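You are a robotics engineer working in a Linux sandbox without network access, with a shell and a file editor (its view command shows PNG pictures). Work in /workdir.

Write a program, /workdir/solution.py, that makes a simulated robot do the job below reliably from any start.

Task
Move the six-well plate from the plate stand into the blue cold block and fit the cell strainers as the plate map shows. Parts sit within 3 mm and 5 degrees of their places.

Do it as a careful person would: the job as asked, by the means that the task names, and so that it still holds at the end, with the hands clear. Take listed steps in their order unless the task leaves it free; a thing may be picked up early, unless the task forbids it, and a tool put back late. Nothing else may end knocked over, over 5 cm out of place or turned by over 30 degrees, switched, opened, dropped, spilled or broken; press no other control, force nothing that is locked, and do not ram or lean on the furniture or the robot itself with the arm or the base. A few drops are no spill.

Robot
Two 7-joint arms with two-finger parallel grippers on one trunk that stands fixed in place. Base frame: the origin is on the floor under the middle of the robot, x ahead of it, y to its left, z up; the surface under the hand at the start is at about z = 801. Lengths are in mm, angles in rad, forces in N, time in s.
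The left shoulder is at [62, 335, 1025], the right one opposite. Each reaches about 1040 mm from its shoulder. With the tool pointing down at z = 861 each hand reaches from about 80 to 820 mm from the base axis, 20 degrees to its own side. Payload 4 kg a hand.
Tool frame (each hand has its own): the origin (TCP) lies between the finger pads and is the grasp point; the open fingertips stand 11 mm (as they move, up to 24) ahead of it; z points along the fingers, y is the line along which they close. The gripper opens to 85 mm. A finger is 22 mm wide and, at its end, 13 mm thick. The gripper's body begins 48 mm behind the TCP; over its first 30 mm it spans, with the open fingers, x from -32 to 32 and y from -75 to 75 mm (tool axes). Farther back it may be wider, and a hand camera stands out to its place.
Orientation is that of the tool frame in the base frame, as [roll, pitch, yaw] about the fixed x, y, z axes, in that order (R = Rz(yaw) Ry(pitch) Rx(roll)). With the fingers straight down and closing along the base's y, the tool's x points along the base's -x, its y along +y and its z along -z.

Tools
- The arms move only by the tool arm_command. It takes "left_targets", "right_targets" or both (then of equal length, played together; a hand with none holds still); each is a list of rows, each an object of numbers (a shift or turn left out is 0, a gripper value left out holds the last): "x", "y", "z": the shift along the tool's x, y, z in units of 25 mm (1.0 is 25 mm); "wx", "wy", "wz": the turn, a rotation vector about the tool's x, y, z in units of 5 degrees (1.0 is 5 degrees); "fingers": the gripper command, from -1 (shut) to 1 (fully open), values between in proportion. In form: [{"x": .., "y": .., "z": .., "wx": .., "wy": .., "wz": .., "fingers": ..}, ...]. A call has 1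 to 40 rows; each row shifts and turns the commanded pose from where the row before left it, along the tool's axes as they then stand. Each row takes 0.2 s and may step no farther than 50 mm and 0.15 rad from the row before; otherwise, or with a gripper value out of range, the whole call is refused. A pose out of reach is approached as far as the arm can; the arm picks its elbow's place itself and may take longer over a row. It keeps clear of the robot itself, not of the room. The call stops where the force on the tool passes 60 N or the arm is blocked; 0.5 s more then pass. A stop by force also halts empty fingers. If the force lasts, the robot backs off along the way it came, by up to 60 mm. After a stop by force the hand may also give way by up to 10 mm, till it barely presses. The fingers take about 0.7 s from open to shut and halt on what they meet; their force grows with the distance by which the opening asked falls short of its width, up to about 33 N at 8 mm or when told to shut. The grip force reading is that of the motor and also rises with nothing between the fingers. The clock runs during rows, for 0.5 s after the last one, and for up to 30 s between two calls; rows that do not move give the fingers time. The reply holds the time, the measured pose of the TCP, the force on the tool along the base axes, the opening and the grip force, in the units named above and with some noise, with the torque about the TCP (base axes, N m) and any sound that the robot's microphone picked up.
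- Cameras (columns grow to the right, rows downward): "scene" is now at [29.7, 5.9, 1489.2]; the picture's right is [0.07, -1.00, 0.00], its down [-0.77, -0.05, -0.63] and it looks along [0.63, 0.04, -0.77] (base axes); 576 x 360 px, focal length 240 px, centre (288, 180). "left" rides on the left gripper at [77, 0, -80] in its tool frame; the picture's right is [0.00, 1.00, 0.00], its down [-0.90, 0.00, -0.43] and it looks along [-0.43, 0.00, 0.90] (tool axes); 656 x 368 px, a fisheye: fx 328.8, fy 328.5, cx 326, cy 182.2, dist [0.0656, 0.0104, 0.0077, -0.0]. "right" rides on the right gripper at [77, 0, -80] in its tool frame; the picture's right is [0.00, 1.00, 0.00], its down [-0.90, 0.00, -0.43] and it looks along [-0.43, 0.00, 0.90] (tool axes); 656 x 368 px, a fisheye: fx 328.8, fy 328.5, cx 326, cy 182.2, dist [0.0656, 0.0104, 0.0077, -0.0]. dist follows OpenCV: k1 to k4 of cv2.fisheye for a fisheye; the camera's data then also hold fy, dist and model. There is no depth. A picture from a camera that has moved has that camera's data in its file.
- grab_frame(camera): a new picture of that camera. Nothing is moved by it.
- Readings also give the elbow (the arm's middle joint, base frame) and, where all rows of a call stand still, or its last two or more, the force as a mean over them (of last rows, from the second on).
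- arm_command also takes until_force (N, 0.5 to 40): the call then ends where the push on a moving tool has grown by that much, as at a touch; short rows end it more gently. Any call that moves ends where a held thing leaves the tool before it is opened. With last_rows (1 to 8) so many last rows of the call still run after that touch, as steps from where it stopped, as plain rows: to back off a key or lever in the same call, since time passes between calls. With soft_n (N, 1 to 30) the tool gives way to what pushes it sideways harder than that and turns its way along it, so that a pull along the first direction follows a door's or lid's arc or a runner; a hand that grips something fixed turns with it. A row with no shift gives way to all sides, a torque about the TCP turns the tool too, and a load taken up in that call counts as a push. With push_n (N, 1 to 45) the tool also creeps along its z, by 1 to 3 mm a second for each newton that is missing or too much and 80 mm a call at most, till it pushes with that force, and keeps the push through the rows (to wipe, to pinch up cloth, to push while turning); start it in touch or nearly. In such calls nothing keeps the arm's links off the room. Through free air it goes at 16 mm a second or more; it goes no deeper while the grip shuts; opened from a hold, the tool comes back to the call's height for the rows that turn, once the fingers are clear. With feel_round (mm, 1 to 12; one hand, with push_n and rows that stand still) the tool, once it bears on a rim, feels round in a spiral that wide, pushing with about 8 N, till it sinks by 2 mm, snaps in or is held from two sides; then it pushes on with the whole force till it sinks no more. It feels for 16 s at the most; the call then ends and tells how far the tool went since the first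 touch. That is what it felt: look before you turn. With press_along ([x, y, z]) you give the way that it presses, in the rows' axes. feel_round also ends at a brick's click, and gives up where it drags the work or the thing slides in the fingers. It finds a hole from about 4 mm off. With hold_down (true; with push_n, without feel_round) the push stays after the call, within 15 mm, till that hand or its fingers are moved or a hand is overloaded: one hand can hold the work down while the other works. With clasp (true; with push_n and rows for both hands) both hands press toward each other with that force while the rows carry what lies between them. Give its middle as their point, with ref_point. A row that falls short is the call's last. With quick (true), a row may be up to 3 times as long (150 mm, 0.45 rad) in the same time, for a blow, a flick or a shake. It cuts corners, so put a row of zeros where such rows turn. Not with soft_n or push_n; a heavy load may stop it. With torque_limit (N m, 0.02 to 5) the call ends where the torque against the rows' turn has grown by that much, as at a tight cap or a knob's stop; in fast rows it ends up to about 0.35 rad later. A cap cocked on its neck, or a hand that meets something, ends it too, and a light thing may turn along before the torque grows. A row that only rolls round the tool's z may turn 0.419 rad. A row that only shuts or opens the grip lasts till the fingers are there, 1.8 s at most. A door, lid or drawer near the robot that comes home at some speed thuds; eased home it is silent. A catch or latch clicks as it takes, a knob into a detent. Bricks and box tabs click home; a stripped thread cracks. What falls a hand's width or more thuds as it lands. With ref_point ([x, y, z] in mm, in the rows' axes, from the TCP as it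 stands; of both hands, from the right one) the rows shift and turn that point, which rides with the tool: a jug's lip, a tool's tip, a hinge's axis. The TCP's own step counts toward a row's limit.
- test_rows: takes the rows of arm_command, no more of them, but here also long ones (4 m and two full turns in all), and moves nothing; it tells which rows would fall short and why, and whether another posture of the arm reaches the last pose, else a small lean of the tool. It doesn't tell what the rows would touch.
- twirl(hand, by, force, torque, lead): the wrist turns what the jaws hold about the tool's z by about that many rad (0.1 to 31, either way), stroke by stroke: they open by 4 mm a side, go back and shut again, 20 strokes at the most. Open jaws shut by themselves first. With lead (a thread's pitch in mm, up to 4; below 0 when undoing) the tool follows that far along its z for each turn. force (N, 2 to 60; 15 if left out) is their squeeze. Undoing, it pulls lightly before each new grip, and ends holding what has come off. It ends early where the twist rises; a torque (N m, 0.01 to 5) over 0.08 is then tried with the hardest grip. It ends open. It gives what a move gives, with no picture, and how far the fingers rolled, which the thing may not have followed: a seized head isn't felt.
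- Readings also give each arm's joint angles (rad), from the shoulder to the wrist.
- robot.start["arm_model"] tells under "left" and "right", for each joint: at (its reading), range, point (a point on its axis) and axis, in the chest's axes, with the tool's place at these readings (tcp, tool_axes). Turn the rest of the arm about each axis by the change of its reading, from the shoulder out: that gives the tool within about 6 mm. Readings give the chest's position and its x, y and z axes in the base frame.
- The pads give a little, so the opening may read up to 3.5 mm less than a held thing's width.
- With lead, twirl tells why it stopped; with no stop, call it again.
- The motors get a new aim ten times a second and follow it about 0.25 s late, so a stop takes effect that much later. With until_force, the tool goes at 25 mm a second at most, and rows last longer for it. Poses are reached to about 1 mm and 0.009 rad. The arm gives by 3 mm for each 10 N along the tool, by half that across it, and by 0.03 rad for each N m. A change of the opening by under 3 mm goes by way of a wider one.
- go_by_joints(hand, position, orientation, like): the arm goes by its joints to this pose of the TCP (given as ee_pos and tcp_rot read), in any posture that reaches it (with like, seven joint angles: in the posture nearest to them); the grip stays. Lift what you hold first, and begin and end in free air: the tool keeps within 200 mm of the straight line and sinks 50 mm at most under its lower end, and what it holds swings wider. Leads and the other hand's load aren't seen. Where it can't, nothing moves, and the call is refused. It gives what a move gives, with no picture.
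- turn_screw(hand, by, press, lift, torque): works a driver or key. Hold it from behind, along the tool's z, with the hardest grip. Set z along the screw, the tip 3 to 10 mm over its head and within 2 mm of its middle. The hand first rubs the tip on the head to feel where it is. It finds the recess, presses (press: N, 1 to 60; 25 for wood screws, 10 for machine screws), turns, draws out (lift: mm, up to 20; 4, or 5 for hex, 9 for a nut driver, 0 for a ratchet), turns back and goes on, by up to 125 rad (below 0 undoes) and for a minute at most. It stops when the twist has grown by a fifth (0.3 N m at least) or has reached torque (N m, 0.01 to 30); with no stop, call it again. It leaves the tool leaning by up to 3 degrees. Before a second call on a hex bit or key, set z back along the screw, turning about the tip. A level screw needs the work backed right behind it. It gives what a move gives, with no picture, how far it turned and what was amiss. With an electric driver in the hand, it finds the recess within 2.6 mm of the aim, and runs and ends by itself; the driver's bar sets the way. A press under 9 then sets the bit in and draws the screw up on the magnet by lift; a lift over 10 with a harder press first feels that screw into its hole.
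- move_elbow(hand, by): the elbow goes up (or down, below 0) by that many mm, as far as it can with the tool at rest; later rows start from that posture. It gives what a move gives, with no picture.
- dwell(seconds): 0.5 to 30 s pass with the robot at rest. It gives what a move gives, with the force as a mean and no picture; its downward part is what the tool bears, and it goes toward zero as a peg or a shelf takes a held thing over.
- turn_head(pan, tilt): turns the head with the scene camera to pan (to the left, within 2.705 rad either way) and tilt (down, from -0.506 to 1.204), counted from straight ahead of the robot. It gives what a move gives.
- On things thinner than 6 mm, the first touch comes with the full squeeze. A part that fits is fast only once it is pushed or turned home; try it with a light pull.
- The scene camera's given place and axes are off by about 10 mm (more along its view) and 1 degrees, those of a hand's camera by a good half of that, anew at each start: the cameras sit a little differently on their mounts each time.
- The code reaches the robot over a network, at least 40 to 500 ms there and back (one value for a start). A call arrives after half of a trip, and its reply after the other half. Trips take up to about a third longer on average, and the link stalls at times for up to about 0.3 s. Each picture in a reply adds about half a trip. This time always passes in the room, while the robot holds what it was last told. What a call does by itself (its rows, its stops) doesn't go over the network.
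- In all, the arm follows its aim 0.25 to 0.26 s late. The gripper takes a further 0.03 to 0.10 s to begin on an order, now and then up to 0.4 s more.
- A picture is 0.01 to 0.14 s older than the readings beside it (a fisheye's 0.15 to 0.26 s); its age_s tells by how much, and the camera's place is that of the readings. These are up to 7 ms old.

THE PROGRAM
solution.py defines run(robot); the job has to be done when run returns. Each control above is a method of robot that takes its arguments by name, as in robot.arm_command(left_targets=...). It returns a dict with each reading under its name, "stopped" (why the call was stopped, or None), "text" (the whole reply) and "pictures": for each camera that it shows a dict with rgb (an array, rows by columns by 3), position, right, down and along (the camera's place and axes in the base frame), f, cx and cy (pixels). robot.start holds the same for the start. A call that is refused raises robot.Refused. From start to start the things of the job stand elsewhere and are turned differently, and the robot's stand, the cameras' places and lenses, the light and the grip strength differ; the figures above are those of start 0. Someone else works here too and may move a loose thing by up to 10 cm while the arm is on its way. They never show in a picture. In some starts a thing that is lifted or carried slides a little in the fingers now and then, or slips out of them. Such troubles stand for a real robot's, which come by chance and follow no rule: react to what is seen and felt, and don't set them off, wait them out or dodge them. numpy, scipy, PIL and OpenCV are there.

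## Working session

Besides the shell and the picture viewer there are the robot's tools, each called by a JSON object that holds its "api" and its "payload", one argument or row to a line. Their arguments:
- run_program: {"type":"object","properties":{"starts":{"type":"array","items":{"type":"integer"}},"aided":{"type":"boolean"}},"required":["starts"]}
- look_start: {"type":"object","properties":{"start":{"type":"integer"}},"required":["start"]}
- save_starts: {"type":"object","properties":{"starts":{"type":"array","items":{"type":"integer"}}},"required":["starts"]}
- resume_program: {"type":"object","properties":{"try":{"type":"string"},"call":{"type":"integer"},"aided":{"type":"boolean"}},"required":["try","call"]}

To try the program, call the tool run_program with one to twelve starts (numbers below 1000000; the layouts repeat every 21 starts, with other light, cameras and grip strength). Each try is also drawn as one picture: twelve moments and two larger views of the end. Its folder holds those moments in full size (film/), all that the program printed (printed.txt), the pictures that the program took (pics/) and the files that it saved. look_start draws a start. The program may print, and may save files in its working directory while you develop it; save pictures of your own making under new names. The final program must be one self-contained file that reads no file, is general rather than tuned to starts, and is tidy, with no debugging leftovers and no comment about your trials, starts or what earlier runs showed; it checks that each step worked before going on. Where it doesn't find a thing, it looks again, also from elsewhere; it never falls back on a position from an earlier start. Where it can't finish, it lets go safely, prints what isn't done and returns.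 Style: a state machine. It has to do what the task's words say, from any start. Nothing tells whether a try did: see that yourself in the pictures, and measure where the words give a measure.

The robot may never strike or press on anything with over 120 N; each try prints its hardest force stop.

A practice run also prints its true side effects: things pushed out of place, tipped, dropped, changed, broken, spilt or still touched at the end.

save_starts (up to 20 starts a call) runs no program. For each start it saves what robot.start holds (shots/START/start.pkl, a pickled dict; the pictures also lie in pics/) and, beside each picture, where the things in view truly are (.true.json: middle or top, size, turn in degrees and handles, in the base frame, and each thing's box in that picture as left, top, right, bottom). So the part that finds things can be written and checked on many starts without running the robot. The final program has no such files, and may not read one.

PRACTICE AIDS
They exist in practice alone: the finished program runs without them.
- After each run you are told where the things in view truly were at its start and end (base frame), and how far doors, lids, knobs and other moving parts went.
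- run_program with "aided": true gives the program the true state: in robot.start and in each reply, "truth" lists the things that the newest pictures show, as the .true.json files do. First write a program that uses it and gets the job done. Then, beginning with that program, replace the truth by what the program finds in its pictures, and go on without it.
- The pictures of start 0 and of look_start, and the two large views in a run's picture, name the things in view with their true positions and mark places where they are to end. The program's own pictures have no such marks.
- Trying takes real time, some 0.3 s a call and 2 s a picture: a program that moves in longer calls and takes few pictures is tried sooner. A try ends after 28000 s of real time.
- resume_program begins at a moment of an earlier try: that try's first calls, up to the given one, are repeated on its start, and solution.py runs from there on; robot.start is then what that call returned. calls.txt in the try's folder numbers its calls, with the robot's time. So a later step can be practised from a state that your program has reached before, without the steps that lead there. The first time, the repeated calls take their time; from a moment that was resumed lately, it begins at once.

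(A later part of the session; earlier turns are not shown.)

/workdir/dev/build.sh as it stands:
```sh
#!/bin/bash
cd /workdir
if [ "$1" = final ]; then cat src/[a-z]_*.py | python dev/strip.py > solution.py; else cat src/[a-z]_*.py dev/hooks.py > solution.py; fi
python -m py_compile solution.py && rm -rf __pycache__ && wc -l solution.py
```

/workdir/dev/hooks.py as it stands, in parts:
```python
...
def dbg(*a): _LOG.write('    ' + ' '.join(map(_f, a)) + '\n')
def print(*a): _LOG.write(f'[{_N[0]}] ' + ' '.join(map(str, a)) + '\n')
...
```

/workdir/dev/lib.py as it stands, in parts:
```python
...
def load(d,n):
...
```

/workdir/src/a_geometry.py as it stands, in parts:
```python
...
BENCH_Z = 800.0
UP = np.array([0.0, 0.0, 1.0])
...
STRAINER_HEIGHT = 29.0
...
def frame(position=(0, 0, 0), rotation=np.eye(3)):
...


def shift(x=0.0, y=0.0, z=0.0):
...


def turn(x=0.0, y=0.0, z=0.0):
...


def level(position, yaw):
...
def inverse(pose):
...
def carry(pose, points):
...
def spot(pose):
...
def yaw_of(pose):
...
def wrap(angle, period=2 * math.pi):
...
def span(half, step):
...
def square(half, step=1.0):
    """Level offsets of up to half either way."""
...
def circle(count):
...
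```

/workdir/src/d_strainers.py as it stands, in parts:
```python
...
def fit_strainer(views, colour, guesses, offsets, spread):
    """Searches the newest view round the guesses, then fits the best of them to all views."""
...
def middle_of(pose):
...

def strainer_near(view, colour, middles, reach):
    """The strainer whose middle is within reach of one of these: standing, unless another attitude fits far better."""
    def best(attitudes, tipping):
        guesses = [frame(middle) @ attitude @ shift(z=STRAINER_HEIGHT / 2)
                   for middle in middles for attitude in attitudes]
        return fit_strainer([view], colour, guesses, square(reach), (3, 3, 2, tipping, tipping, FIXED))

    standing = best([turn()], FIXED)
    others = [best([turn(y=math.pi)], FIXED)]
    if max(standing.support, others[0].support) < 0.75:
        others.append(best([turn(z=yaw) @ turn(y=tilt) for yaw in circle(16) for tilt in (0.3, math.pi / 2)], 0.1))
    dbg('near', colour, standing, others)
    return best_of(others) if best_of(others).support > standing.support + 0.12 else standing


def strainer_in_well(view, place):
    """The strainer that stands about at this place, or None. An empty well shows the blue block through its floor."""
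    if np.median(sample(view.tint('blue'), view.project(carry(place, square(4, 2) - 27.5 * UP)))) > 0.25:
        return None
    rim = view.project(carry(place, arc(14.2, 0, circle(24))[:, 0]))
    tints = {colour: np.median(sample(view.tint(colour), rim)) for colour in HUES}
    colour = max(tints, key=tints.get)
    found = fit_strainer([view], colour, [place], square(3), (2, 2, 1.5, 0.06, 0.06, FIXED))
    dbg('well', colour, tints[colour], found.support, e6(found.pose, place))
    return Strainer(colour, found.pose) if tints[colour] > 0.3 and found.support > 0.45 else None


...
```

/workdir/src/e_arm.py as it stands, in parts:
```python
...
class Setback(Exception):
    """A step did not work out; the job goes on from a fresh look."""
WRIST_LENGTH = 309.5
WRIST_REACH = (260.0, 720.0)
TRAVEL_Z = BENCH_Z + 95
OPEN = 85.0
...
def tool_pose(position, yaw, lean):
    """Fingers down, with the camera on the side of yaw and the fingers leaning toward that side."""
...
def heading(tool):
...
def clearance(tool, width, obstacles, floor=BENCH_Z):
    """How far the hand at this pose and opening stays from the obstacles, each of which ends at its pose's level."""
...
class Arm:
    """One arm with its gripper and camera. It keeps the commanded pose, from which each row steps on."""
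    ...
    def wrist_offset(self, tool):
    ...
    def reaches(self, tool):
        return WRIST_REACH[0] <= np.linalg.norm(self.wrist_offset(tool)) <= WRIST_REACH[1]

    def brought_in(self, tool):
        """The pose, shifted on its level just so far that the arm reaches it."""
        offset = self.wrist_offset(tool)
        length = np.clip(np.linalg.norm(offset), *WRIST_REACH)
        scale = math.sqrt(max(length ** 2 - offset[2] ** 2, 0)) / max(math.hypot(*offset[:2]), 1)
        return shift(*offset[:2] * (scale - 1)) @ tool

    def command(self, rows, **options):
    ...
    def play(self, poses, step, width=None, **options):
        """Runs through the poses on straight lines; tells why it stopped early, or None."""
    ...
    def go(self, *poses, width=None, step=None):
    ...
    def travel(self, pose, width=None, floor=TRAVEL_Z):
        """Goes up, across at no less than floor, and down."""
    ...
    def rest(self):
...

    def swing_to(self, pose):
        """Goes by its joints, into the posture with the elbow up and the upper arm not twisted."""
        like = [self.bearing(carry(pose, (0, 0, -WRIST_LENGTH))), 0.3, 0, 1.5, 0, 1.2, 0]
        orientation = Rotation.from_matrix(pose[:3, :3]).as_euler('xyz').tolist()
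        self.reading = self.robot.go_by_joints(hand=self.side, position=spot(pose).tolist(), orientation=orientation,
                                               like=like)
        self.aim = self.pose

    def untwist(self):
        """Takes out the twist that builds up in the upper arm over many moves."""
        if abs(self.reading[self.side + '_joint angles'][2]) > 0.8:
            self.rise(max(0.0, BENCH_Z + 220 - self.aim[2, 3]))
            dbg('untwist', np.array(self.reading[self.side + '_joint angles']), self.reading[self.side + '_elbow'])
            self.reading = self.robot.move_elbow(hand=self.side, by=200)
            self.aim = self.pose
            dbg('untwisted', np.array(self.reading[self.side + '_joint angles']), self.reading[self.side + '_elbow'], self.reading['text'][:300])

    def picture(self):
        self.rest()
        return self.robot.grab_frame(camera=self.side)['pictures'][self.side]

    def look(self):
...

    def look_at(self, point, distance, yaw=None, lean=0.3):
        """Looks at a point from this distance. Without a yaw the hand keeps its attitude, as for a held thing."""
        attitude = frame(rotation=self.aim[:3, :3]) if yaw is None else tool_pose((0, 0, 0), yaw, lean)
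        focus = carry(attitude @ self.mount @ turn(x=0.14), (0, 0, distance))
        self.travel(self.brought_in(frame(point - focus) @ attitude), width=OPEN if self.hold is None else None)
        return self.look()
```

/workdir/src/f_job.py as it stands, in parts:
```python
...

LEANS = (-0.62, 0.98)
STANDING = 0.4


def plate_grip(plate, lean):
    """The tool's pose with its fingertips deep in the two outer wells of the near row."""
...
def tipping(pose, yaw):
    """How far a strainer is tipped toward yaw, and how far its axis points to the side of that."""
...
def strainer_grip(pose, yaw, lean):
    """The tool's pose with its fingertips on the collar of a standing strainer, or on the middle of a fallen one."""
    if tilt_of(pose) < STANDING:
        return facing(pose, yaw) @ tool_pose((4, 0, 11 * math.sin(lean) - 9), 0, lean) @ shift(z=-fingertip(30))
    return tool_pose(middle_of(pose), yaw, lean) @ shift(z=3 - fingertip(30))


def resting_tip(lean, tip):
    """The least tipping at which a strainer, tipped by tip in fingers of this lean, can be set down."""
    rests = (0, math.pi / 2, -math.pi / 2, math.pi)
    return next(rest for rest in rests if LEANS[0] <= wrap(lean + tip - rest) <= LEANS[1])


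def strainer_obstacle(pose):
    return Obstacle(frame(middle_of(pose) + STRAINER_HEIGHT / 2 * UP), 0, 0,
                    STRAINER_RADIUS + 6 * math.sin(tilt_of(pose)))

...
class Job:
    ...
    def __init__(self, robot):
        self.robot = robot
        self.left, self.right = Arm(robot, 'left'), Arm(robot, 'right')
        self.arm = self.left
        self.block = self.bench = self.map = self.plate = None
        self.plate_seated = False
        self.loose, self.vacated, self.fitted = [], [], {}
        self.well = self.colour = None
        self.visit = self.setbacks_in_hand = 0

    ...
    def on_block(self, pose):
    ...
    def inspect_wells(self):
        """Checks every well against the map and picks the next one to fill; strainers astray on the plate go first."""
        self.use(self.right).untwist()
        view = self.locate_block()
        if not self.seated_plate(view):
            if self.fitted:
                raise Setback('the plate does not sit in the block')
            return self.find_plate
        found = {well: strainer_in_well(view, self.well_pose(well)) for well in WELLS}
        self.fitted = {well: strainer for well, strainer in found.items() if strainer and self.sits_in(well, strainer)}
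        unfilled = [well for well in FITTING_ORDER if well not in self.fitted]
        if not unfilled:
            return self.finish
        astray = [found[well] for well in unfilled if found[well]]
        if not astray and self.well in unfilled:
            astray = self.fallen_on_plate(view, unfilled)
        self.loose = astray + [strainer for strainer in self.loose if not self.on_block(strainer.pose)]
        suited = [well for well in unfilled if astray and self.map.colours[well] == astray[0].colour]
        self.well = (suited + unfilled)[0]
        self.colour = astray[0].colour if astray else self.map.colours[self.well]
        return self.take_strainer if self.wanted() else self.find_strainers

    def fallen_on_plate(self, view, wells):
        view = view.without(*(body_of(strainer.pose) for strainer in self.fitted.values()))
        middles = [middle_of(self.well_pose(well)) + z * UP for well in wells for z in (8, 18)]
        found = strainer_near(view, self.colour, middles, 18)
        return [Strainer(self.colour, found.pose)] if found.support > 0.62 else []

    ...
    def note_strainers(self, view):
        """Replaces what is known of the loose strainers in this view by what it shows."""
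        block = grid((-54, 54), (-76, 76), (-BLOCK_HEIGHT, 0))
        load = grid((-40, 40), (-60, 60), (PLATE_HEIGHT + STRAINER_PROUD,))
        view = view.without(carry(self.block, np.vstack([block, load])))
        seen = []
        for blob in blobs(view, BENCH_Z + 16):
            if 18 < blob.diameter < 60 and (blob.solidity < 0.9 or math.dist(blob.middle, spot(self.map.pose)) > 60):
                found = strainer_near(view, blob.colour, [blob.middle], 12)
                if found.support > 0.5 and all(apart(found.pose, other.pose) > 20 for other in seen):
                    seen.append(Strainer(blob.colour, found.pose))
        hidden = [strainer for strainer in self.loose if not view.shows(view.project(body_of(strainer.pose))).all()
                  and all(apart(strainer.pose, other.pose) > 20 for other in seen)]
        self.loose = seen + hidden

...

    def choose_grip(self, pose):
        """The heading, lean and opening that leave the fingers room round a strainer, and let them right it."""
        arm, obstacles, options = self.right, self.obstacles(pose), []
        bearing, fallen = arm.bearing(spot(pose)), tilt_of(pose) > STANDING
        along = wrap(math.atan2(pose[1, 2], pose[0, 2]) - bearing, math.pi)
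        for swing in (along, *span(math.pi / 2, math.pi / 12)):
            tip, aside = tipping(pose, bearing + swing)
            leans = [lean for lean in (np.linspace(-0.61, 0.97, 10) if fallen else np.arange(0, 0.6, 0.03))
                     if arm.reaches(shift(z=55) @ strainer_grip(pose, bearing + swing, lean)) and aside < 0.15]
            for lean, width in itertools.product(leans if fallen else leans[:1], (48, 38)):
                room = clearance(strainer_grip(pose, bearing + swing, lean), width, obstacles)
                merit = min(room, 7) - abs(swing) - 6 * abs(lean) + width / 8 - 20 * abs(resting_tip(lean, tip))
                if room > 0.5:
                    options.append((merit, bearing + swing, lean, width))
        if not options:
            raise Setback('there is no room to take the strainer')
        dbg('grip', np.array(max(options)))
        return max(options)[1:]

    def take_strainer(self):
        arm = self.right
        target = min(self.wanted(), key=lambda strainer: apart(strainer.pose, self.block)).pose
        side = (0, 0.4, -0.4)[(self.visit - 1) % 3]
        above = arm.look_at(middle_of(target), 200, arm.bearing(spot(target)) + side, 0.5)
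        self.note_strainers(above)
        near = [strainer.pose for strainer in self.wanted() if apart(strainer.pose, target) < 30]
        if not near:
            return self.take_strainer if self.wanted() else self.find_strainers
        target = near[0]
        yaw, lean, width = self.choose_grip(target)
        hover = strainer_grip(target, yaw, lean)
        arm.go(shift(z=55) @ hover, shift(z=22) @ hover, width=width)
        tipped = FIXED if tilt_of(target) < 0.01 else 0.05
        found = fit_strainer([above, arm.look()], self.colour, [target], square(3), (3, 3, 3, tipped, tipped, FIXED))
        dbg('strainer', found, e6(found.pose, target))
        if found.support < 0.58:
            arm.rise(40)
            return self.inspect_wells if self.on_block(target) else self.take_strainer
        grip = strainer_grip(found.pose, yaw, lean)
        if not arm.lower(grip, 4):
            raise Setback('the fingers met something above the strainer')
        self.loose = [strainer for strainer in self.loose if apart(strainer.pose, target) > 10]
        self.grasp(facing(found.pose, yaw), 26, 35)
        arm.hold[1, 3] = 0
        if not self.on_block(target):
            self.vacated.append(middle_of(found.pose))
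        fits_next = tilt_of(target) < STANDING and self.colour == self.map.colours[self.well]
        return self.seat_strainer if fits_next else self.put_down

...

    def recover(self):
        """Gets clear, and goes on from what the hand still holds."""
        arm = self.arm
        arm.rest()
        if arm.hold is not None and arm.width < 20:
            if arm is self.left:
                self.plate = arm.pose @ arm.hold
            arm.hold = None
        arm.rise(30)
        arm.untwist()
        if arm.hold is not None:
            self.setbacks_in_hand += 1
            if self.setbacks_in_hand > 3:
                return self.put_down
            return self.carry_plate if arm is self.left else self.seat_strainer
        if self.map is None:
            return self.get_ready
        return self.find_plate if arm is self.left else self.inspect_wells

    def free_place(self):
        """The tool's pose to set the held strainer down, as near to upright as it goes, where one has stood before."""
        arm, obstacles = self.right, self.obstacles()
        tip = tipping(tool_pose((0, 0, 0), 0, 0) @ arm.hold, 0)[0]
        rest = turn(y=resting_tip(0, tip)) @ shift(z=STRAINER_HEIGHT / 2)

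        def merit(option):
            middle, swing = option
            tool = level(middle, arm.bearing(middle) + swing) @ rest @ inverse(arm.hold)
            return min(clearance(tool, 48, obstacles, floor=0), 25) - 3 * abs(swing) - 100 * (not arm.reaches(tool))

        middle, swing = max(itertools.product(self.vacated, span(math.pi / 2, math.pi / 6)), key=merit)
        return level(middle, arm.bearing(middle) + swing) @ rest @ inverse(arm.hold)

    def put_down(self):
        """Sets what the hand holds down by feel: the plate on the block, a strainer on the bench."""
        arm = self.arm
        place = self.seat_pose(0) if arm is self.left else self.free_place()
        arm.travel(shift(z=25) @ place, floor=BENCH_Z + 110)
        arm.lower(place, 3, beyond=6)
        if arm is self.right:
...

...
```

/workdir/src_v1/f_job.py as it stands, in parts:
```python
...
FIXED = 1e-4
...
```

```bash
cd /workdir && python - <<'E'
import pickle,glob
s=pickle.load(open(sorted(glob.glob('shots/*/start.pkl'))[0],'rb'))
m=s['arm_model']
for k,v in m['right'].items():
    if isinstance(v,list) and isinstance(v[0],dict):
        for j in v: print(j)
    else: print(k,v)
E
sed -n '/^\[16[0-9]\]/,$p' runs/014_start49/log.txt | grep -v '^left_\|^right_\|well ' | cut -c1-250 | head -60; sed -n '/^\[8[0-9]\]/,/^\[11[0-9]\]/p' runs/014_start28/log.txt | grep -v '^left_\|^right_\|well ' | cut -c1-250 | head -60
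```

```text
at [0.47089, -0.01187, 0.01047, 1.21929, 0.00017, 1.93417, 2.68135]
range [[-3.05433, 3.05433], [-2.19911, 2.19911], [-3.05433, 3.05433], [0.03491, 2.53073], [-3.05433, 3.05433], [-2.04204, 2.04204], [-3.05433, 3.05433]]
point [[60.0, -330.0, -128.4], [62.4, -334.8, 0.0], [63.1, -341.6, 210.4], [58.0, -337.0, 420.7], [229.8, -244.8, 494.8], [318.4, -200.6, 532.5], [318.3, -200.5, 365.0]]
axis [[0.0, 0.0, 1.0], [-0.4537, 0.8911, 0.0], [0.0106, 0.0054, -0.9999], [-0.4443, 0.8959, 0.0001], [-0.8374, -0.4153, -0.3554], [-0.4443, 0.8959, 0.0], [0.0, 0.0, 1.0]]
slides [False, False, False, False, False, False, False]
tcp [318.3, -200.5, 223.0]
tool_axes [[-1.0, -0.0001, 0.0], [-0.0001, 1.0, 0.0], [0.0, 0.0, -1.0]]
[161] inspect wells
    pic 164 right t 302.60
    sight block Fit([310.3  59.8 815. ] yaw 0.0 tilt 0.0 s=0.49)
    block Fit([310.3  60.  814.5] yaw -0.0 tilt 0.0 s=1.00)
    seated plate 0.77 [ 0.7 -0.5  0.4  0.  -0.3  0. ]
[164] take strainer
    pic 167 right t 309.30
    near blue Fit([ 546.5 -435.2  831.2] yaw -0.0 tilt 0.0 s=0.13) (Fit([ 548.3 -437.8  801.6] yaw -180.0 tilt 180.0 s=0.13), Fit([ 542.4 -441.3  815.9] yaw -114.1 tilt 87.4 s=0.25))
    near purple Fit([ 378.  -283.8  830.1] yaw 0.0 tilt 0.0 s=0.79) (Fit([ 378.  -283.8  803.2] yaw 180.0 tilt 180.0 s=0.62))
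    grip [13.    0.16  0.   48.  ]
    pic 170 right t 315.70
    strainer Fit([ 377.9 -283.8  829.9] yaw 0.0 tilt 0.0 s=0.41) [-0.1 -0.  -0.2 -0.   0.   0. ]
[171] take strainer
    pic 174 right t 322.20
    near blue Fit([ 548.  -431.7  830.7] yaw 0.0 tilt 0.0 s=0.14) (Fit([ 550.7 -433.2  801.5] yaw -180.0 tilt 180.0 s=0.13), Fit([ 553.6 -427.5  816.1] yaw 23.3 tilt 87.9 s=0.26))
    near purple Fit([ 295.2 -227.8  827.8] yaw 0.0 tilt 0.0 s=0.79) (Fit([ 295.4 -228.1  801.8] yaw -180.0 tilt 180.0 s=0.67))
[174] take strainer
    !! 175 arm_command None ((right hand out of reach, approached as far as the arm can, row 1 (row 1: joint 4 at its end (1 is at the shoulder); short by 6.0 mm and 0.017 rad)))
[175] the right arm fell short
[175] recover
    untwist [-2.36  0.38 -2.3   2.26  0.02  0.71  0.55] (-59.50, -425.50, 1416.80)
    !! 179 move_elbow None ((right hand out of reach, approached as far as the arm can, row 1))
    untwisted [-2.52  0.33 -2.38  2.26 -0.1   0.72  0.71] (-54.20, -392.20, 1424.10) t: 332.9
[179] inspect wells
    untwist [-2.52  0.33 -2.38  2.26 -0.1   0.72  0.71] (-55.70, -394.60, 1422.40)
    !! 181 move_elbow None ((right hand out of reach, approached as far as the arm can, row 1))
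    untwisted [-2.76  0.28 -2.52  2.26 -0.24  0.75  0.88] (-54.50, -356.20, 1431.30) t: 335.9
right
    pic 185 right t 342.60
    sight block Fit([310.3  60.  815. ] yaw 0.0 tilt 0.0 s=0.48)
    block Fit([310.3  60.3 814.6] yaw 0.1 tilt 0.0 s=1.00)
    seated plate 0.78 [ 0.7 -0.6  0.3  0.  -0.3  0. ]
    near purple Fit([338.7  17.6 854.9] yaw 0.0 tilt 0.0 s=0.00) (Fit([337.7  21.6 825.9] yaw 180.0 tilt 180.0 s=0.00), Fit([339.7 -10.9 850.4] yaw -90.0 tilt 90.0 s=0.00))
[185] take strainer
    pic 188 right t 352.90
    grip [13.    0.43  0.   48.  ]
    pic 191 right t 357.70
    strainer Fit([ 295.6 -228.6  828.3] yaw 0.0 tilt 0.0 s=0.83) [ 0.4 -0.8  0.5 -0.   0.  -0. ]
    lower right [ -0.18   0.67 -22.24] [1.88 0.23 0.24]
    width 31.10
[193] seat strainer
    pic 197 right t 369.60
    strainer in hand 0.74 [-0.2  0.3 -0.5 -1.3  0.7  0. ] 31.10
    plate 0.80 [ 0.  -0.5  0.  -0.  -0.1 -0.1]
    pic 200 right t 373.20
    strainer in hand 0.83 [-0.1 -0.1 -0.2  0.  -0.1  0. ] 31.10
    plate 0.82 [-0.2 -0.1 -0.2 -0.1 -0.   0. ]
    lower right [  0.45  -0.64 -18.05] [-0.25 -0.66 -0.55]
[204] inspect wells
    untwist [-1.75 -0.41 -2.35  1.53 -0.29  1.3  -1.35] (74.70, -156.40, 1405.70)
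    !! 206 move_elbow None ((right hand out of reach, approached as far as the arm can, row 1))
    untwisted [-1.88 -0.37 -2.55  1.53 -0.21  1.28 -1.43] (88.80, -177.00, 1417.70) t: 385.4
rig
    pic 209 right t 390.00
    sight block Fit([310.3  60.3 815. ] yaw 0.0 tilt 0.0 s=0.43)
    block Fit([310.4  60.1 814.7] yaw 0.1 tilt 0.0 s=1.00)
    seated plate 0.76 [ 0.7 -0.8  0.4  0.2 -0.3 -0. ]
[209] finish
[210] The plate sits in the cold block, with its strainers as the map shows.
    cpu 39.99
[86] take strainer
    pic 89 right t 128.40
    near blue Fit([446.9 -96.8 828.9] yaw 0.0 tilt 0.0 s=0.92) (Fit([446.9 -96.8 802.6] yaw -180.0 tilt 180.0 s=0.65))
    near blue Fit([ 324.1 -134.9  831.6] yaw -0.0 tilt 0.0 s=0.77) (Fit([ 324.3 -135.2  804.4] yaw -180.0 tilt 180.0 s=0.74))
    near yellow Fit([ 371.4 -141.2  831.1] yaw 0.0 tilt 0.0 s=0.89) (Fit([ 371.9 -141.5  802.2] yaw -180.0 tilt 180.0 s=0.51))
[89] take strainer
    !! 90 arm_command None ((right hand out of reach, approached as far as the arm can, row 4 (row 4: joint 4 at its end (1 is at the shoulder); short by 3.0 mm and 0.052 rad)))
    pic 93 right t 136.90
    near blue Fit([446.8 -96.9 829.2] yaw 0.0 tilt 0.0 s=0.94) (Fit([448.4 -97.  800. ] yaw 180.0 tilt 180.0 s=0.64))
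    near blue Fit([ 324.3 -135.   831.7] yaw -0.0 tilt 0.0 s=0.81) (Fit([ 324.5 -135.4  804.3] yaw 180.0 tilt 180.0 s=0.74))
    near yellow Fit([ 371.1 -141.1  832.5] yaw 0.0 tilt 0.0 s=0.91) (Fit([ 371.5 -141.4  805.4] yaw 180.0 tilt 180.0 s=0.57))
    near yellow Fit([ 290.  -235.8  830.2] yaw -0.0 tilt 0.0 s=0.87) (Fit([ 289.7 -243.3  805.1] yaw -180.0 tilt 180.0 s=0.36))
    near purple Fit([ 377.2 -282.2  831.4] yaw 0.0 tilt 0.0 s=0.91) (Fit([ 377.3 -282.7  804.3] yaw -180.0 tilt 180.0 s=0.58))
    grip [12.74  0.39  0.   48.  ]
    pic 96 right t 141.70
    strainer Fit([ 324.2 -134.8  832.9] yaw -0.0 tilt 0.0 s=0.84) [-0.1  0.1  1.3 -0.   0.  -0. ]
    lower right [ -0.11  -0.13 -20.49] [-0.09  0.63  0.29]
    width 30.80
[98] seat strainer
    pic 101 right t 148.50
    strainer in hand 0.77 [ 0.5  0.1  0.5  0.3  0.9 -0. ] 30.80
    plate 0.83 [-0.1 -0.1 -0.  -0.2 -0.  -0. ]
    pic 104 right t 150.90
    strainer in hand 0.73 [-0.9 -0.  -1.5  0.4 -0.3 -0. ] 30.80
    plate 0.80 [ 0.1 -0.1 -0.4 -0.2  0.   0. ]
    lower right [  0.81  -0.22 -17.86] [ 0.49 -0.08 -0.24]
[108] inspect wells
    untwist [ 0.2   0.65 -1.35  1.56  0.64  1.45 -1.58] (305.60, -291.10, 1365.00)
    !! 110 move_elbow None ((right hand out of reach, approached as far as the arm can, row 1))
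    untwisted [ 0.54  0.36 -0.62  1.57  0.23  1.28 -1.19] (190.80, -261.90, 1422.80) t: 159.7
right
    pic 113 right t 162.10
    sight block Fit([310.   59.9 815. ] yaw 0.0 tilt 0.0 s=0.57)
    block Fit([310.   59.8 814.5] yaw 0.2 tilt 0.0 s=1.00)
    seated plate 0.81 [ 0.7 -0.5  0.4 -0.1 -0.1 -0. ]
[113] take strainer
```

```bash
cd /workdir && python - <<'E'
def sub(path, pairs):
    s=open(path).read()
    for a,b in pairs:
        assert s.count(a)==1, (path, s.count(a), a)
        s=s.replace(a,b)
    open(path,'w').write(s)

s=open('src/d_strainers.py').read()
a=s.index('def strainer_near'); b=s.index('def strainer_in_well')
s=s[:a]+'''def strainer_near(view, colour, middles, reach, may_lie):
    """The strainer whose middle is within reach of one of these: standing, unless a fallen one fits far better."""
    def best(attitudes, spread):
        guesses = [frame(middle) @ attitude @ shift(z=STRAINER_HEIGHT / 2)
                   for middle in middles for attitude in attitudes]
        return fit_strainer([view], colour, guesses, square(reach), (3, 3, 2, spread, spread, FIXED))

    standing = best([turn()], FIXED)
    if standing.support > 0.7 or not may_lie:
        dbg('near', colour, standing)
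        return standing
    fallen = best([turn(z=yaw) @ turn(y=tilt) for yaw in circle(16) for tilt in (0.3, math.pi / 2)], 0.1)
    dbg('near', colour, standing, fallen)
    return fallen if fallen.support > standing.support + 0.15 else standing


'''+s[b:]
open('src/d_strainers.py','w').write(s)

s=open('src/e_arm.py').read()
a=s.index('    def swing_to'); b=s.index('    def picture')
s=s[:a]+'''    def swing_to(self, pose):
        """Goes by its joints, into the posture with the elbow up and the upper arm not twisted."""
        bearing = self.bearing(carry(pose, (0, 0, -WRIST_LENGTH)))
        orientation = Rotation.from_matrix(pose[:3, :3]).as_euler('xyz').tolist()
        self.reading = self.robot.go_by_joints(hand=self.side, position=spot(pose).tolist(), orientation=orientation,
                                               like=[bearing, 0.2, 0, 1.6, 0, 1.2, heading(pose) - bearing])
        self.aim = self.pose

    def untwist(self):
        """Takes out the twist that builds up in the arm over many moves."""
        angles = self.reading[self.side + '_joint angles']
        if abs(angles[2]) > 0.9 or abs(angles[4]) > 1.5:
            high = spot(self.aim) + max(0.0, BENCH_Z + 200 - self.aim[2, 3]) * UP
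            upright = self.brought_in(tool_pose(high, heading(self.aim), 0.1), EASY_REACH)
            self.play([upright], 28)
            dbg('untwist', np.array(self.reading[self.side + '_joint angles']))
            self.swing_to(upright)
            dbg('untwisted', np.array(self.reading[self.side + '_joint angles']))

'''+s[b:]
a=s.index('    def look_at')
s=s[:a]+'''    def look_at(self, point, distance, yaw=None, lean=0.3):
        """Looks at a point from this distance, leaning less where the arm would be cramped.

        Without a yaw the hand keeps its attitude, as for a held thing.
        """
        attitudes = ([frame(rotation=self.aim[:3, :3])] if yaw is None
                     else [tool_pose((0, 0, 0), yaw, each) for each in np.arange(lean, -0.1, -0.05)])
        for attitude in attitudes:
            pose = frame(point - carry(attitude @ self.mount @ turn(x=0.14), (0, 0, distance))) @ attitude
            if math.hypot(*self.wrist_offset(pose)[:2]) > EASY_REACH[0]:
                break
        self.travel(self.brought_in(pose, EASY_REACH), width=OPEN if self.hold is None else None)
        return self.look()

'''
open('src/e_arm.py','w').write(s)
sub('src/e_arm.py',[
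("WRIST_REACH = (260.0, 720.0)\n","# How near to the shoulder's upright axis, and how far from the shoulder, the wrist may be.\nFULL_REACH = (225.0, 720.0)\nEASY_REACH = (260.0, 700.0)\n"),
('''        return WRIST_REACH[0] <= np.linalg.norm(self.wrist_offset(tool)) <= WRIST_REACH[1]
''','''        offset = self.wrist_offset(tool)
        return math.hypot(*offset[:2]) >= FULL_REACH[0] and np.linalg.norm(offset) <= FULL_REACH[1]
'''),
('''    def brought_in(self, tool):''','''    def brought_in(self, tool, reach=FULL_REACH):'''),
('''        length = np.clip(np.linalg.norm(offset), *WRIST_REACH)
        scale = math.sqrt(max(length ** 2 - offset[2] ** 2, 0)) / max(math.hypot(*offset[:2]), 1)
        return shift(*offset[:2] * (scale - 1)) @ tool
''','''        out = math.hypot(*offset[:2])
        allowed = np.clip(out, reach[0], math.sqrt(max(reach[1] ** 2 - offset[2] ** 2, reach[0] ** 2)))
        return shift(*offset[:2] * (allowed / out - 1)) @ tool
''')])
E
grep -n "look_at\|look_down" src/f_job.py
```

```text
109:    def look_down(self, point, distance, yaw):
110:        return self.arm.look_at(point, distance, yaw if self.arm.hold is None else None)
115:            yield block_in(self.look_down(spot(self.block), 340, yaw_of(self.block)), spot(self.block), 200)
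125:                view = self.look_down(spot(guess), 200, yaw_of(guess))
144:            first = map_in(self.look_down(carry(self.bench, (x, y, 0)), 320, yaw), yaw)
145:            second = first and map_in(self.look_down(spot(first.pose), 240, yaw), yaw)
154:    def look_at_plate(self, point, distance, yaw):
157:        return self.left.look_at(point, distance, yaw, distance / 450 + 0.32 if far else 0.4)
174:            view = self.look_at_plate(np.array([x, y, BENCH_Z + 30]), 330, yaw_of(self.bench))
198:        views = [self.look_at_plate(spot(self.plate), 330, yaw)]
203:        views.append(self.look_at_plate(spot(self.plate), 240, yaw))
349:            self.note_strainers(self.look_down(carry(self.bench, (x, y, 0)), 330, yaw_of(self.bench)))
383:        above = arm.look_at(middle_of(target), 200, arm.bearing(spot(target)) + side, 0.5)
```

```bash
cd /workdir && ls shots | wc -l && python - <<'E'
import json,glob,numpy as np,math
exec(open('dev/lib.py').read())
def dbg(*a):pass
class R: start={'left_tcp_rot':[0,0,0],'left_ee_pos':[0,0,0],'right_tcp_rot':[0,0,0],'right_ee_pos':[0,0,0]}
L=Arm(R,'left');Rr=Arm(R,'right')
for s in range(21):
    T={}
    for f in glob.glob(f'shots/{s}/pics/*.true.json')+glob.glob(f'shots/{s+21}/pics/*.true.json'):
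        j=json.load(open(f)); j=j if isinstance(j,list) else j.get('things',j)
        for t in j: T[(t['name'],tuple(np.round(t['middle'])))]=t
    P=[t for (n,_),t in T.items() if 'thermometer' in n]; B=[t for (n,_),t in T.items() if n=='cold block']; S=[t for (n,_),t in T.items() if n=='cell strainer']
    if not P or not B: print(s,'missing',len(P),len(B)); continue
    key=[k for k in P[0] if 'turn' in k][0]
    pl=level(np.array(P[0]['middle'])+(0,0,10),math.radians(P[0][key]+90)); bl=level(np.array(B[0]['middle'])+(0,0,4),math.radians(B[0][key]+90))
    for lean in np.arange(.1,.8,.02):
        if L.reaches(shift(z=23)@plate_grip(pl,lean)): break
    o=L.wrist_offset(plate_grip(bl@shift(z=20),lean))
    d=[math.hypot(t['middle'][0]-62,t['middle'][1]+335) for t in S]
    print(s,spot(pl).round(),spot(bl).round(),round(math.degrees(yaw_of(bl))),'lean %.2f'%lean,'seat level %.0f total %.0f'%(math.hypot(*o[:2]),np.linalg.norm(o)),'strainers',len(S),round(min(d)),round(max(d)))
E
```

```text
21Traceback (most recent call last):
  File "<stdin>", line 10, in <module>
KeyError: 'middle'
```

```bash
cd /workdir && ls shots/3 shots/3/pics; head -c 900 shots/3/pics/*scene.true.json
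```

```text
shots/3:
pics
start.pkl

shots/3/pics:
000_left.json
000_left.png
000_left.true.json
000_right.json
000_right.png
000_right.true.json
000_scene.json
000_scene.png
000_scene.true.json
{"time_s": 0.0, "things": [{"name": "six-well plate with thermometer strip", "centre": [695.0, 356.0, 1059.0], "size": [128.0, 86.0, 20.0], "yaw": -45.0, "tilt": 0, "foot_top_z": [1048.0, 1069.0], "box": [147, 117, 197, 146]}, {"name": "cell strainer", "centre": [773.0, -209.0, 814.0], "size": [31.0, 31.0, 29.0], "yaw": -58.0, "tilt": 0, "foot_top_z": [800.0, 829.0], "box": [349, 170, 358, 181]}, {"name": "cell strainer", "centre": [473.0, -229.0, 814.0], "size": [31.0, 31.0, 29.0], "yaw": 50.0, "tilt": 0, "foot_top_z": [800.0, 829.0], "box": [368, 240, 381, 255]}, {"name": "cell strainer", "centre": [552.0, -324.0, 814.0], "size": [31.0, 31.0, 29.0], "yaw": -57.0, "tilt": 0, "foot_top_z": [800.0, 829.0], "box": [394, 219, 407, 233]}, {"name": "cell strainer", "centre": [669.0, -107.0, 814.0], "size": [31.0, 31.0, 29.0], "yaw": 60.0, "tilt": 0, "foot_top_z": [800.0, 829.0], "box": [322, 
```

```bash
cd /workdir && cat > dev/layouts.py <<'E'
import json,glob,numpy as np,math
exec(open('/workdir/dev/lib.py').read())
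def dbg(*a):pass
class R: start={'left_tcp_rot':[0,0,0],'left_ee_pos':[0,0,0],'right_tcp_rot':[0,0,0],'right_ee_pos':[0,0,0]}
L=Arm(R,'left');Rr=Arm(R,'right')
for s in range(21):
    T={}
    for f in glob.glob(f'/workdir/shots/{s}/pics/*.true.json'):
        for t in json.load(open(f))['things']:
            if 'centre' in t: T[(t['name'],tuple(np.round(t['centre'])))]=t
    P=[t for (n,_),t in T.items() if 'thermometer' in n]; B=[t for (n,_),t in T.items() if n=='cold block']; S=[t for (n,_),t in T.items() if n=='cell strainer']
    if not P or not B: print(s,'missing',len(P),len(B),[t['centre'] for t in P+B]); continue
    pl=level(np.array(P[0]['centre'])+(0,0,10),math.radians(P[0]['yaw']+90)); bl=level(np.array(B[0]['centre'])+(0,0,4),math.radians(B[0]['yaw']+90))
    for lean in np.arange(.1,.8,.02):
        if L.reaches(shift(z=23)@plate_grip(pl,lean)): break
    o=L.wrist_offset(plate_grip(bl@shift(z=20),lean))
    d=[math.hypot(t['centre'][0]-62,t['centre'][1]+335) for t in S]
    print(s,spot(pl).round(),spot(bl).round(),round(math.degrees(yaw_of(bl))),'lean %.2f'%lean,'seat level %.0f total %.0f'%(math.hypot(*o[:2]),np.linalg.norm(o)),'strainers',len(S),round(min(d)),round(max(d)), 'block from right %.0f'%math.hypot(bl[0,3]-62,bl[1,3]+335))
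E
python dev/layouts.py
```

```text
0 [ 793.  260. 1069.] [310.  60. 815.] 0 lean 0.32 seat level 303 total 323 strainers 6 266 610 block from right 466
1 missing 1 0 [[695.0, 356.0, 1059.0]]
2 missing 1 0 [[730.0, 391.0, 1059.0]]
3 missing 1 0 [[695.0, 356.0, 1059.0]]
4 missing 1 0 [[695.0, 356.0, 1059.0]]
5 missing 1 0 [[695.0, 356.0, 1059.0]]
6 [ 695.  427. 1069.] [495. -56. 815.] 45 lean 0.10 seat level 583 total 596 strainers 6 577 750 block from right 515
7 [ 793.  260. 1069.] [310.  60. 815.] 0 lean 0.32 seat level 303 total 323 strainers 6 249 482 block from right 466
8 missing 1 0 [[730.0, 321.0, 1059.0]]
9 missing 1 0 [[730.0, 391.0, 1059.0]]
10 missing 1 0 [[695.0, 427.0, 1059.0]]
11 [ 793.  260. 1069.] [310.  60. 815.] 0 lean 0.32 seat level 303 total 323 strainers 6 316 593 block from right 466
12 [ 743.  210. 1069.] [260.  10. 815.] 0 lean 0.20 seat level 345 total 365 strainers 6 200 451 block from right 398
13 [ 793.  260. 1069.] [310.  60. 815.] 0 lean 0.32 seat level 303 total 323 strainers 6 207 530 block from right 466
14 [ 843.  210. 1069.] [360.  10. 815.] 0 lean 0.48 seat level 350 total 362 strainers 6 326 521 block from right 456
15 missing 1 0 [[695.0, 356.0, 1059.0]]
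16 missing 1 0 [[695.0, 356.0, 1059.0]]
17 [ 695.  427. 1069.] [495. -57. 815.] 45 lean 0.10 seat level 584 total 597 strainers 6 601 699 block from right 515
18 missing 1 0 [[730.0, 391.0, 1059.0]]
19 [ 793.  260. 1069.] [310.  60. 815.] 0 lean 0.32 seat level 303 total 323 strainers 6 234 437 block from right 466
20 [ 695.  427. 1069.] [495. -56. 815.] 45 lean 0.10 seat level 583 total 596 strainers 6 582 713 block from right 515
```

```bash
cd /workdir && cat > dev/sub.py <<'E'
def sub(path, pairs):
    s=open(path).read()
    for a,b in pairs:
        assert s.count(a)==1, (path, s.count(a), a)
        s=s.replace(a,b)
    open(path,'w').write(s)
def between(path, start, end, new):
    s=open(path).read(); a=s.index(start); b=s.index(end,a) if end else len(s)
    open(path,'w').write(s[:a]+new+s[b:])
E
python - <<'E'
import sys; sys.path.insert(0,'dev')
from sub import *
F='src/f_job.py'
sub('src/e_arm.py',[("FULL_REACH = (225.0, 720.0)","FULL_REACH = (235.0, 720.0)")])
sub(F,[("LEANS = (-0.62, 0.98)\nSTANDING = 0.4\n","# A strainer that is tipped by less than this comes to stand when it is let go.\nSTANDING = 0.4\nLEANS = (-0.3, 0.96)\n"),
("tool_pose((4, 0, 11 * math.sin(lean) - 9), 0, lean)","tool_pose((4, 0, 11 * abs(math.sin(lean)) - 9), 0, lean)"),
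("        self.plate_seated = False\n","        self.plate_seated = self.upset = False\n"),
("        if not astray and self.well in unfilled:","        if self.upset and not astray:"),
("found = strainer_near(view, self.colour, middles, 18)","found = strainer_near(view, self.colour, middles, 18, may_lie=True)"),
("found = strainer_near(view, blob.colour, [blob.middle], 12)","found = strainer_near(view, blob.colour, [blob.middle], 12, may_lie=self.upset)"),
])
between(F,'def resting_tip','def strainer_obstacle','''def tip_left(lean, tip):
    """How far a strainer that is tipped by tip in fingers of this lean stays tipped when the hand rights it."""
    return lean + tip - np.clip(lean + tip, *LEANS)


''')
between(F,'    def choose_grip','    def take_strainer','''    def choose_grip(self, pose):
        """The heading, lean and opening that leave the fingers room round a strainer, and let them right it."""
        arm, obstacles, options = self.right, self.obstacles(pose), []
        bearing = arm.bearing(spot(pose))
        along = wrap(math.atan2(pose[1, 2], pose[0, 2]) - bearing, math.pi)
        for swing in (along, *span(math.pi / 2, math.pi / 12)):
            yaw = bearing + swing
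            tip, aside = tipping(pose, yaw)
            leans = [lean for lean in sorted(np.arange(-0.39, 0.97, 0.03), key=abs)
                     if abs(tip_left(lean, tip)) < 0.35 and arm.reaches(shift(z=55) @ strainer_grip(pose, yaw, lean))]
            for lean, width in itertools.product(leans[:1], (48, 38)):
                room = clearance(strainer_grip(pose, yaw, lean), width, obstacles)
                if room > 0.5 and aside < 0.15:
                    options.append((min(room, 7) - abs(swing) - 6 * abs(lean) + width / 8, yaw, lean, width))
        if not options:
            raise Setback('there is no room to take the strainer')
        dbg('grip', np.array(max(options)))
        return max(options)[1:]

''')
between(F,'    def recover','    def put_down','''    def recover(self):
        """Gets clear, and goes on from what the hand still holds."""
        arm = self.arm
        arm.rest()
        self.upset = self.upset or arm is self.right
        if arm.hold is not None and arm.width < 20:
            if arm is self.left:
                self.plate = arm.pose @ arm.hold
            arm.hold = None
        arm.play([shift(z=30) @ arm.aim], 15)
        arm.untwist()
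        if arm.hold is not None:
            self.setbacks_in_hand += 1
            if self.setbacks_in_hand > 3:
                return self.put_down
            return self.carry_plate if arm is self.left else self.seat_strainer
        if self.map is None:
            return self.get_ready
        return self.find_plate if arm is self.left else self.inspect_wells

    def free_place(self):
        """The tool's pose to stand the held strainer where one has stood before."""
        arm, obstacles = self.right, self.obstacles()
        tip = tipping(tool_pose((0, 0, 0), 0, 0) @ arm.hold, 0)[0]
        attitude = turn(y=tip_left(0, tip)) @ shift(z=STRAINER_HEIGHT / 2) @ inverse(arm.hold)
        options = [(level(middle, arm.bearing(middle) + swing) @ attitude, swing)
                   for middle in self.vacated for swing in span(math.pi / 2, math.pi / 6)]

        def merit(tool, swing):
            return min(clearance(tool, 48, obstacles, floor=0), 25) - 3 * abs(swing) - 100 * (not arm.reaches(tool))

        return max(options, key=lambda option: merit(*option))[0]

''')
sub(F,[("        if not self.on_block(target):\n            self.vacated.append(middle_of(found.pose))\n","        if not self.on_block(target):\n            self.vacated.append(middle_of(found.pose))\n")])
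E
dev/build.sh
```

```text
1310 solution.py
```

{"api": "run_program", "payload": {
  "starts": [49,33,34,32],
  "aided": true
}}

```text
start 49: the program ran to its end; ended at 336 s after 190 calls; force stops 0; side effects: none; picture: runs/015_start49/film.png
truly, at the start (base frame, mm): six-well plate with thermometer strip middle [793.0, 260.0, 1059.0], turned -90.0 degrees; cell strainer middle [447.0, -97.0, 814.0], turned -54.0 degrees; cell strainer middle [265.0, -74.0, 818.0], turned 83.0 degrees; cell strainer middle [371.0, -141.0, 818.0], turned 26.0 degrees; cell strainer middle [290.0, -236.0, 814.0], turned -62.0 degrees; cell strainer middle [377.0, -284.0, 814.0], turned -62.0 degrees; cell strainer middle [428.0, -21.0, 814.0], turned -25.0 degrees; print head lever middle [700.0, -108.0, 994.0], turned to -0.0 degrees (shut 0.0, open 85.0); strainer tray middle [329.0, -110.0, 804.0], turned -90.0 degrees
truly, at the end (base frame, mm): six-well plate with thermometer strip middle [310.0, 61.0, 825.0], turned -90.0 degrees; cell strainer middle [329.0, 99.0, 833.0], turned -25.0 degrees; cell strainer middle [291.0, 22.0, 833.0], turned 31.0 degrees; cell strainer middle [289.0, 60.0, 833.0], turned -92.0 degrees; cell strainer middle [330.0, 61.0, 833.0], turned -74.0 degrees; cell strainer middle [329.0, 22.0, 833.0], turned -120.0 degrees; cell strainer middle [290.0, 99.0, 833.0], turned -65.0 degrees; cold block middle [310.0, 60.0, 811.0], turned -90.0 degrees; strainer tray middle [329.0, -110.0, 804.0], turned -90.0 degrees; plate map middle [303.0, 282.0, 816.0], turned -91.0 degrees; emergency stop button middle [525.0, 481.0, 897.0], slid to 0.0 (shut 0.0, open 6.0)
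truly, parts that move: print head lever turns from 0 (shut) to 85 (open) degrees: -0 at the start, -0 to -0 on the way, -0 at the end; labeller power switch turns from 0 (shut) to 60 (open) degrees: 60 at the start, 60 to 60 on the way, 60 at the end; reset button slides from 0 (shut) to 4 (open) mm: -0 at the start, -0 to -0 on the way, -0 at the end; feed button slides from 0 (shut) to 4 (open) mm: -0 at the start, -0 to -0 on the way, -0 at the end; apply button slides from 0 (shut) to 4 (open) mm: -0 at the start, -0 to -0 on the way, -0 at the end; printer cover turns from 0 (shut) to 165 (open) degrees: -0 at the start, -0 to -0 on the way, -0 at the end; ribbon supply knob turns from 0 (shut) to 360 (open) degrees: 0 at the start, 0 to 0 on the way, 0 at the end; emergency stop button slides from 0 (shut) to 6 (open) mm: 0 at the start, 0 to 0 on the way, 0 at the end

start 33: the program ran to its end; ended at 368 s after 240 calls; force stops 0; side effects: none; picture: runs/015_start33/film.png
truly, at the start (base frame, mm): six-well plate with thermometer strip middle [743.0, 210.0, 1059.0], turned -90.0 degrees; cell strainer middle [247.0, -259.0, 814.0], turned 34.0 degrees; cell strainer middle [369.0, -5.0, 814.0], turned -118.0 degrees; cell strainer middle [293.0, -147.0, 818.0], turned -27.0 degrees; cell strainer middle [222.0, -185.0, 818.0], turned -91.0 degrees; cell strainer middle [394.0, -85.0, 814.0], turned 89.0 degrees; cell strainer middle [322.0, -260.0, 814.0], turned 105.0 degrees; print head lever middle [650.0, -158.0, 994.0], turned to -0.0 degrees (shut 0.0, open 85.0); ribbon take-up knob middle [723.0, -188.0, 1053.0], turned to 0.0 degrees (shut 0.0, open 360.0); strainer tray middle [262.0, -148.0, 804.0], turned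 -90.0 degrees; printer cover middle [673.0, -337.0, 1012.0], turned to -0.0 degrees (shut 0.0, open 165.0); plate map middle [297.0, 188.0, 816.0], turned -116.0 degrees; cold block middle [260.0, 10.0, 811.0], turned -90.0 degrees; ribbon supply knob middle [725.0, -281.0, 1054.0], turned to 0.0 degrees (shut 0.0, open 360.0); plate stand nest middle [742.0, 210.0, 1018.0], slid to -0.0 (shut 0.0, open 25.0)
truly, at the end (base frame, mm): six-well plate with thermometer strip middle [261.0, 10.0, 825.0], turned -90.0 degrees; cell strainer middle [280.0, 49.0, 833.0], turned 60.0 degrees; cell strainer middle [243.0, -29.0, 833.0], turned -165.0 degrees; cell strainer middle [243.0, 10.0, 833.0], turned -150.0 degrees; cell strainer middle [281.0, 10.0, 833.0], turned -134.0 degrees; cell strainer middle [242.0, 50.0, 833.0], turned 52.0 degrees; cell strainer middle [280.0, -29.0, 833.0], turned 45.0 degrees; cold block middle [260.0, 10.0, 811.0], turned -90.0 degrees; strainer tray middle [262.0, -148.0, 804.0], turned -90.0 degrees; plate map middle [297.0, 188.0, 816.0], turned -116.0 degrees; emergency stop button middle [475.0, 431.0, 897.0], slid to 0.0 (shut 0.0, open 6.0)
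truly, parts that move: print head lever turns from 0 (shut) to 85 (open) degrees: -0 at the start, -0 to -0 on the way, -0 at the end; ribbon take-up knob turns from 0 (shut) to 360 (open) degrees: 0 at the start, 0 to 0 on the way, 0 at the end; printer cover turns from 0 (shut) to 165 (open) degrees: -0 at the start, -0 to -0 on the way, -0 at the end; ribbon supply knob turns from 0 (shut) to 360 (open) degrees: 0 at the start, 0 to 0 on the way, 0 at the end; plate stand nest slides from 0 (shut) to 25 (open) mm: -0 at the start, -0 to -0 on the way, -0 at the end; labeller power switch turns from 0 (shut) to 60 (open) degrees: 60 at the start, 60 to 60 on the way, 60 at the end; reset button slides from 0 (shut) to 4 (open) mm: -0 at the start, -0 to -0 on the way, -0 at the end; feed button slides from 0 (shut) to 4 (open) mm: -0 at the start, -0 to -0 on the way, -0 at the end

start 34: the program ran to its end; ended at 298 s after 218 calls; force stops 0; side effects: none; picture: runs/015_start34/film.png
truly, at the start (base frame, mm): six-well plate with thermometer strip middle [793.0, 260.0, 1059.0], turned -90.0 degrees; cell strainer middle [359.0, -100.0, 818.0], turned 14.0 degrees; cell strainer middle [266.0, -87.0, 818.0], turned -171.0 degrees; cell strainer middle [233.0, -219.0, 814.0], turned -155.0 degrees; cell strainer middle [388.0, -210.0, 814.0], turned -166.0 degrees; cell strainer middle [290.0, -217.0, 814.0], turned 3.0 degrees; cell strainer middle [416.0, 60.0, 814.0], turned -95.0 degrees; print head lever middle [700.0, -108.0, 994.0], turned to -0.0 degrees (shut 0.0, open 85.0); cold block middle [310.0, 60.0, 811.0], turned -90.0 degrees; strainer tray middle [320.0, -100.0, 804.0], turned -93.0 degrees; plate map middle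 [304.0, 255.0, 816.0], turned -80.0 degrees
truly, at the end (base frame, mm): six-well plate with thermometer strip middle [311.0, 59.0, 825.0], turned -90.0 degrees; cell strainer middle [331.0, 99.0, 833.0], turned 21.0 degrees; cell strainer middle [291.0, 20.0, 833.0], turned 139.0 degrees; cell strainer middle [331.0, 60.0, 833.0], turned 171.0 degrees; cell strainer middle [291.0, 59.0, 833.0], turned 92.0 degrees; cell strainer middle [331.0, 20.0, 833.0], turned -54.0 degrees; cell strainer middle [292.0, 98.0, 833.0], turned -142.0 degrees; cold block middle [310.0, 60.0, 811.0], turned -90.0 degrees; strainer tray middle [320.0, -100.0, 804.0], turned -93.0 degrees; plate map middle [304.0, 255.0, 816.0], turned -80.0 degrees; emergency stop button middle [525.0, 481.0, 897.0], slid to 0.0 (shut 0.0, open 6.0)
truly, parts that move: print head lever turns from 0 (shut) to 85 (open) degrees: -0 at the start, -0 to -0 on the way, -0 at the end; labeller power switch turns from 0 (shut) to 60 (open) degrees: 60 at the start, 60 to 60 on the way, 60 at the end; reset button slides from 0 (shut) to 4 (open) mm: -0 at the start, -0 to -0 on the way, -0 at the end; feed button slides from 0 (shut) to 4 (open) mm: -0 at the start, -0 to -0 on the way, -0 at the end; apply button slides from 0 (shut) to 4 (open) mm: -0 at the start, -0 to -0 on the way, -0 at the end; printer cover turns from 0 (shut) to 165 (open) degrees: -0 at the start, -0 to -0 on the way, -0 at the end; ribbon supply knob turns from 0 (shut) to 360 (open) degrees: 0 at the start, 0 to 0 on the way, 0 at the end; emergency stop button slides from 0 (shut) to 6 (open) mm: 0 at the start, 0 to 0 on the way, 0 at the end

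start 32: the program ran to its end; ended at 313 s after 208 calls; force stops 0; side effects: none; picture: runs/015_start32/film.png
truly, at the start (base frame, mm): six-well plate with thermometer strip middle [793.0, 260.0, 1059.0], turned -90.0 degrees; cell strainer middle [275.0, -101.0, 818.0], turned 2.0 degrees; cell strainer middle [419.0, 24.0, 814.0], turned 26.0 degrees; cell strainer middle [372.0, -72.0, 818.0], turned 100.0 degrees; cell strainer middle [434.0, 127.0, 814.0], turned 35.0 degrees; cell strainer middle [439.0, -71.0, 814.0], turned -161.0 degrees; cell strainer middle [424.0, -234.0, 814.0], turned -90.0 degrees; print head lever middle [700.0, -108.0, 994.0], turned to -0.0 degrees (shut 0.0, open 85.0); strainer tray middle [329.0, -110.0, 804.0], turned -90.0 degrees; ribbon take-up knob middle [773.0, -138.0, 1053.0], turned to 0.0 degrees (shut 0.0, open 360.0)
truly, at the end (base frame, mm): six-well plate with thermometer strip middle [311.0, 59.0, 825.0], turned -90.0 degrees; cell strainer middle [330.0, 98.0, 833.0], turned 0.0 degrees; cell strainer middle [292.0, 20.0, 833.0], turned -14.0 degrees; cell strainer middle [331.0, 59.0, 833.0], turned 60.0 degrees; cell strainer middle [292.0, 59.0, 833.0], turned -90.0 degrees; cell strainer middle [292.0, 98.0, 833.0], turned 165.0 degrees; cell strainer middle [330.0, 20.0, 833.0], turned -149.0 degrees; cold block middle [310.0, 60.0, 811.0], turned -90.0 degrees; strainer tray middle [329.0, -110.0, 804.0], turned -90.0 degrees; plate map middle [426.0, 255.0, 816.0], turned -62.0 degrees; emergency stop button middle [525.0, 481.0, 897.0], slid to 0.0 (shut 0.0, open 6.0)
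truly, parts that move: print head lever turns from 0 (shut) to 85 (open) degrees: -0 at the start, -0 to -0 on the way, -0 at the end; ribbon take-up knob turns from 0 (shut) to 360 (open) degrees: 0 at the start, 0 to 0 on the way, 0 at the end; labeller power switch turns from 0 (shut) to 60 (open) degrees: 60 at the start, 60 to 60 on the way, 60 at the end; reset button slides from 0 (shut) to 4 (open) mm: -0 at the start, -0 to -0 on the way, -0 at the end; feed button slides from 0 (shut) to 4 (open) mm: -0 at the start, -0 to -0 on the way, -0 at the end; apply button slides from 0 (shut) to 4 (open) mm: -0 at the start, -0 to -0 on the way, -0 at the end; printer cover turns from 0 (shut) to 165 (open) degrees: -0 at the start, -0 to -0 on the way, -0 at the end; ribbon supply knob turns from 0 (shut) to 360 (open) degrees: 0 at the start, 0 to 0 on the way, 0 at the end
```

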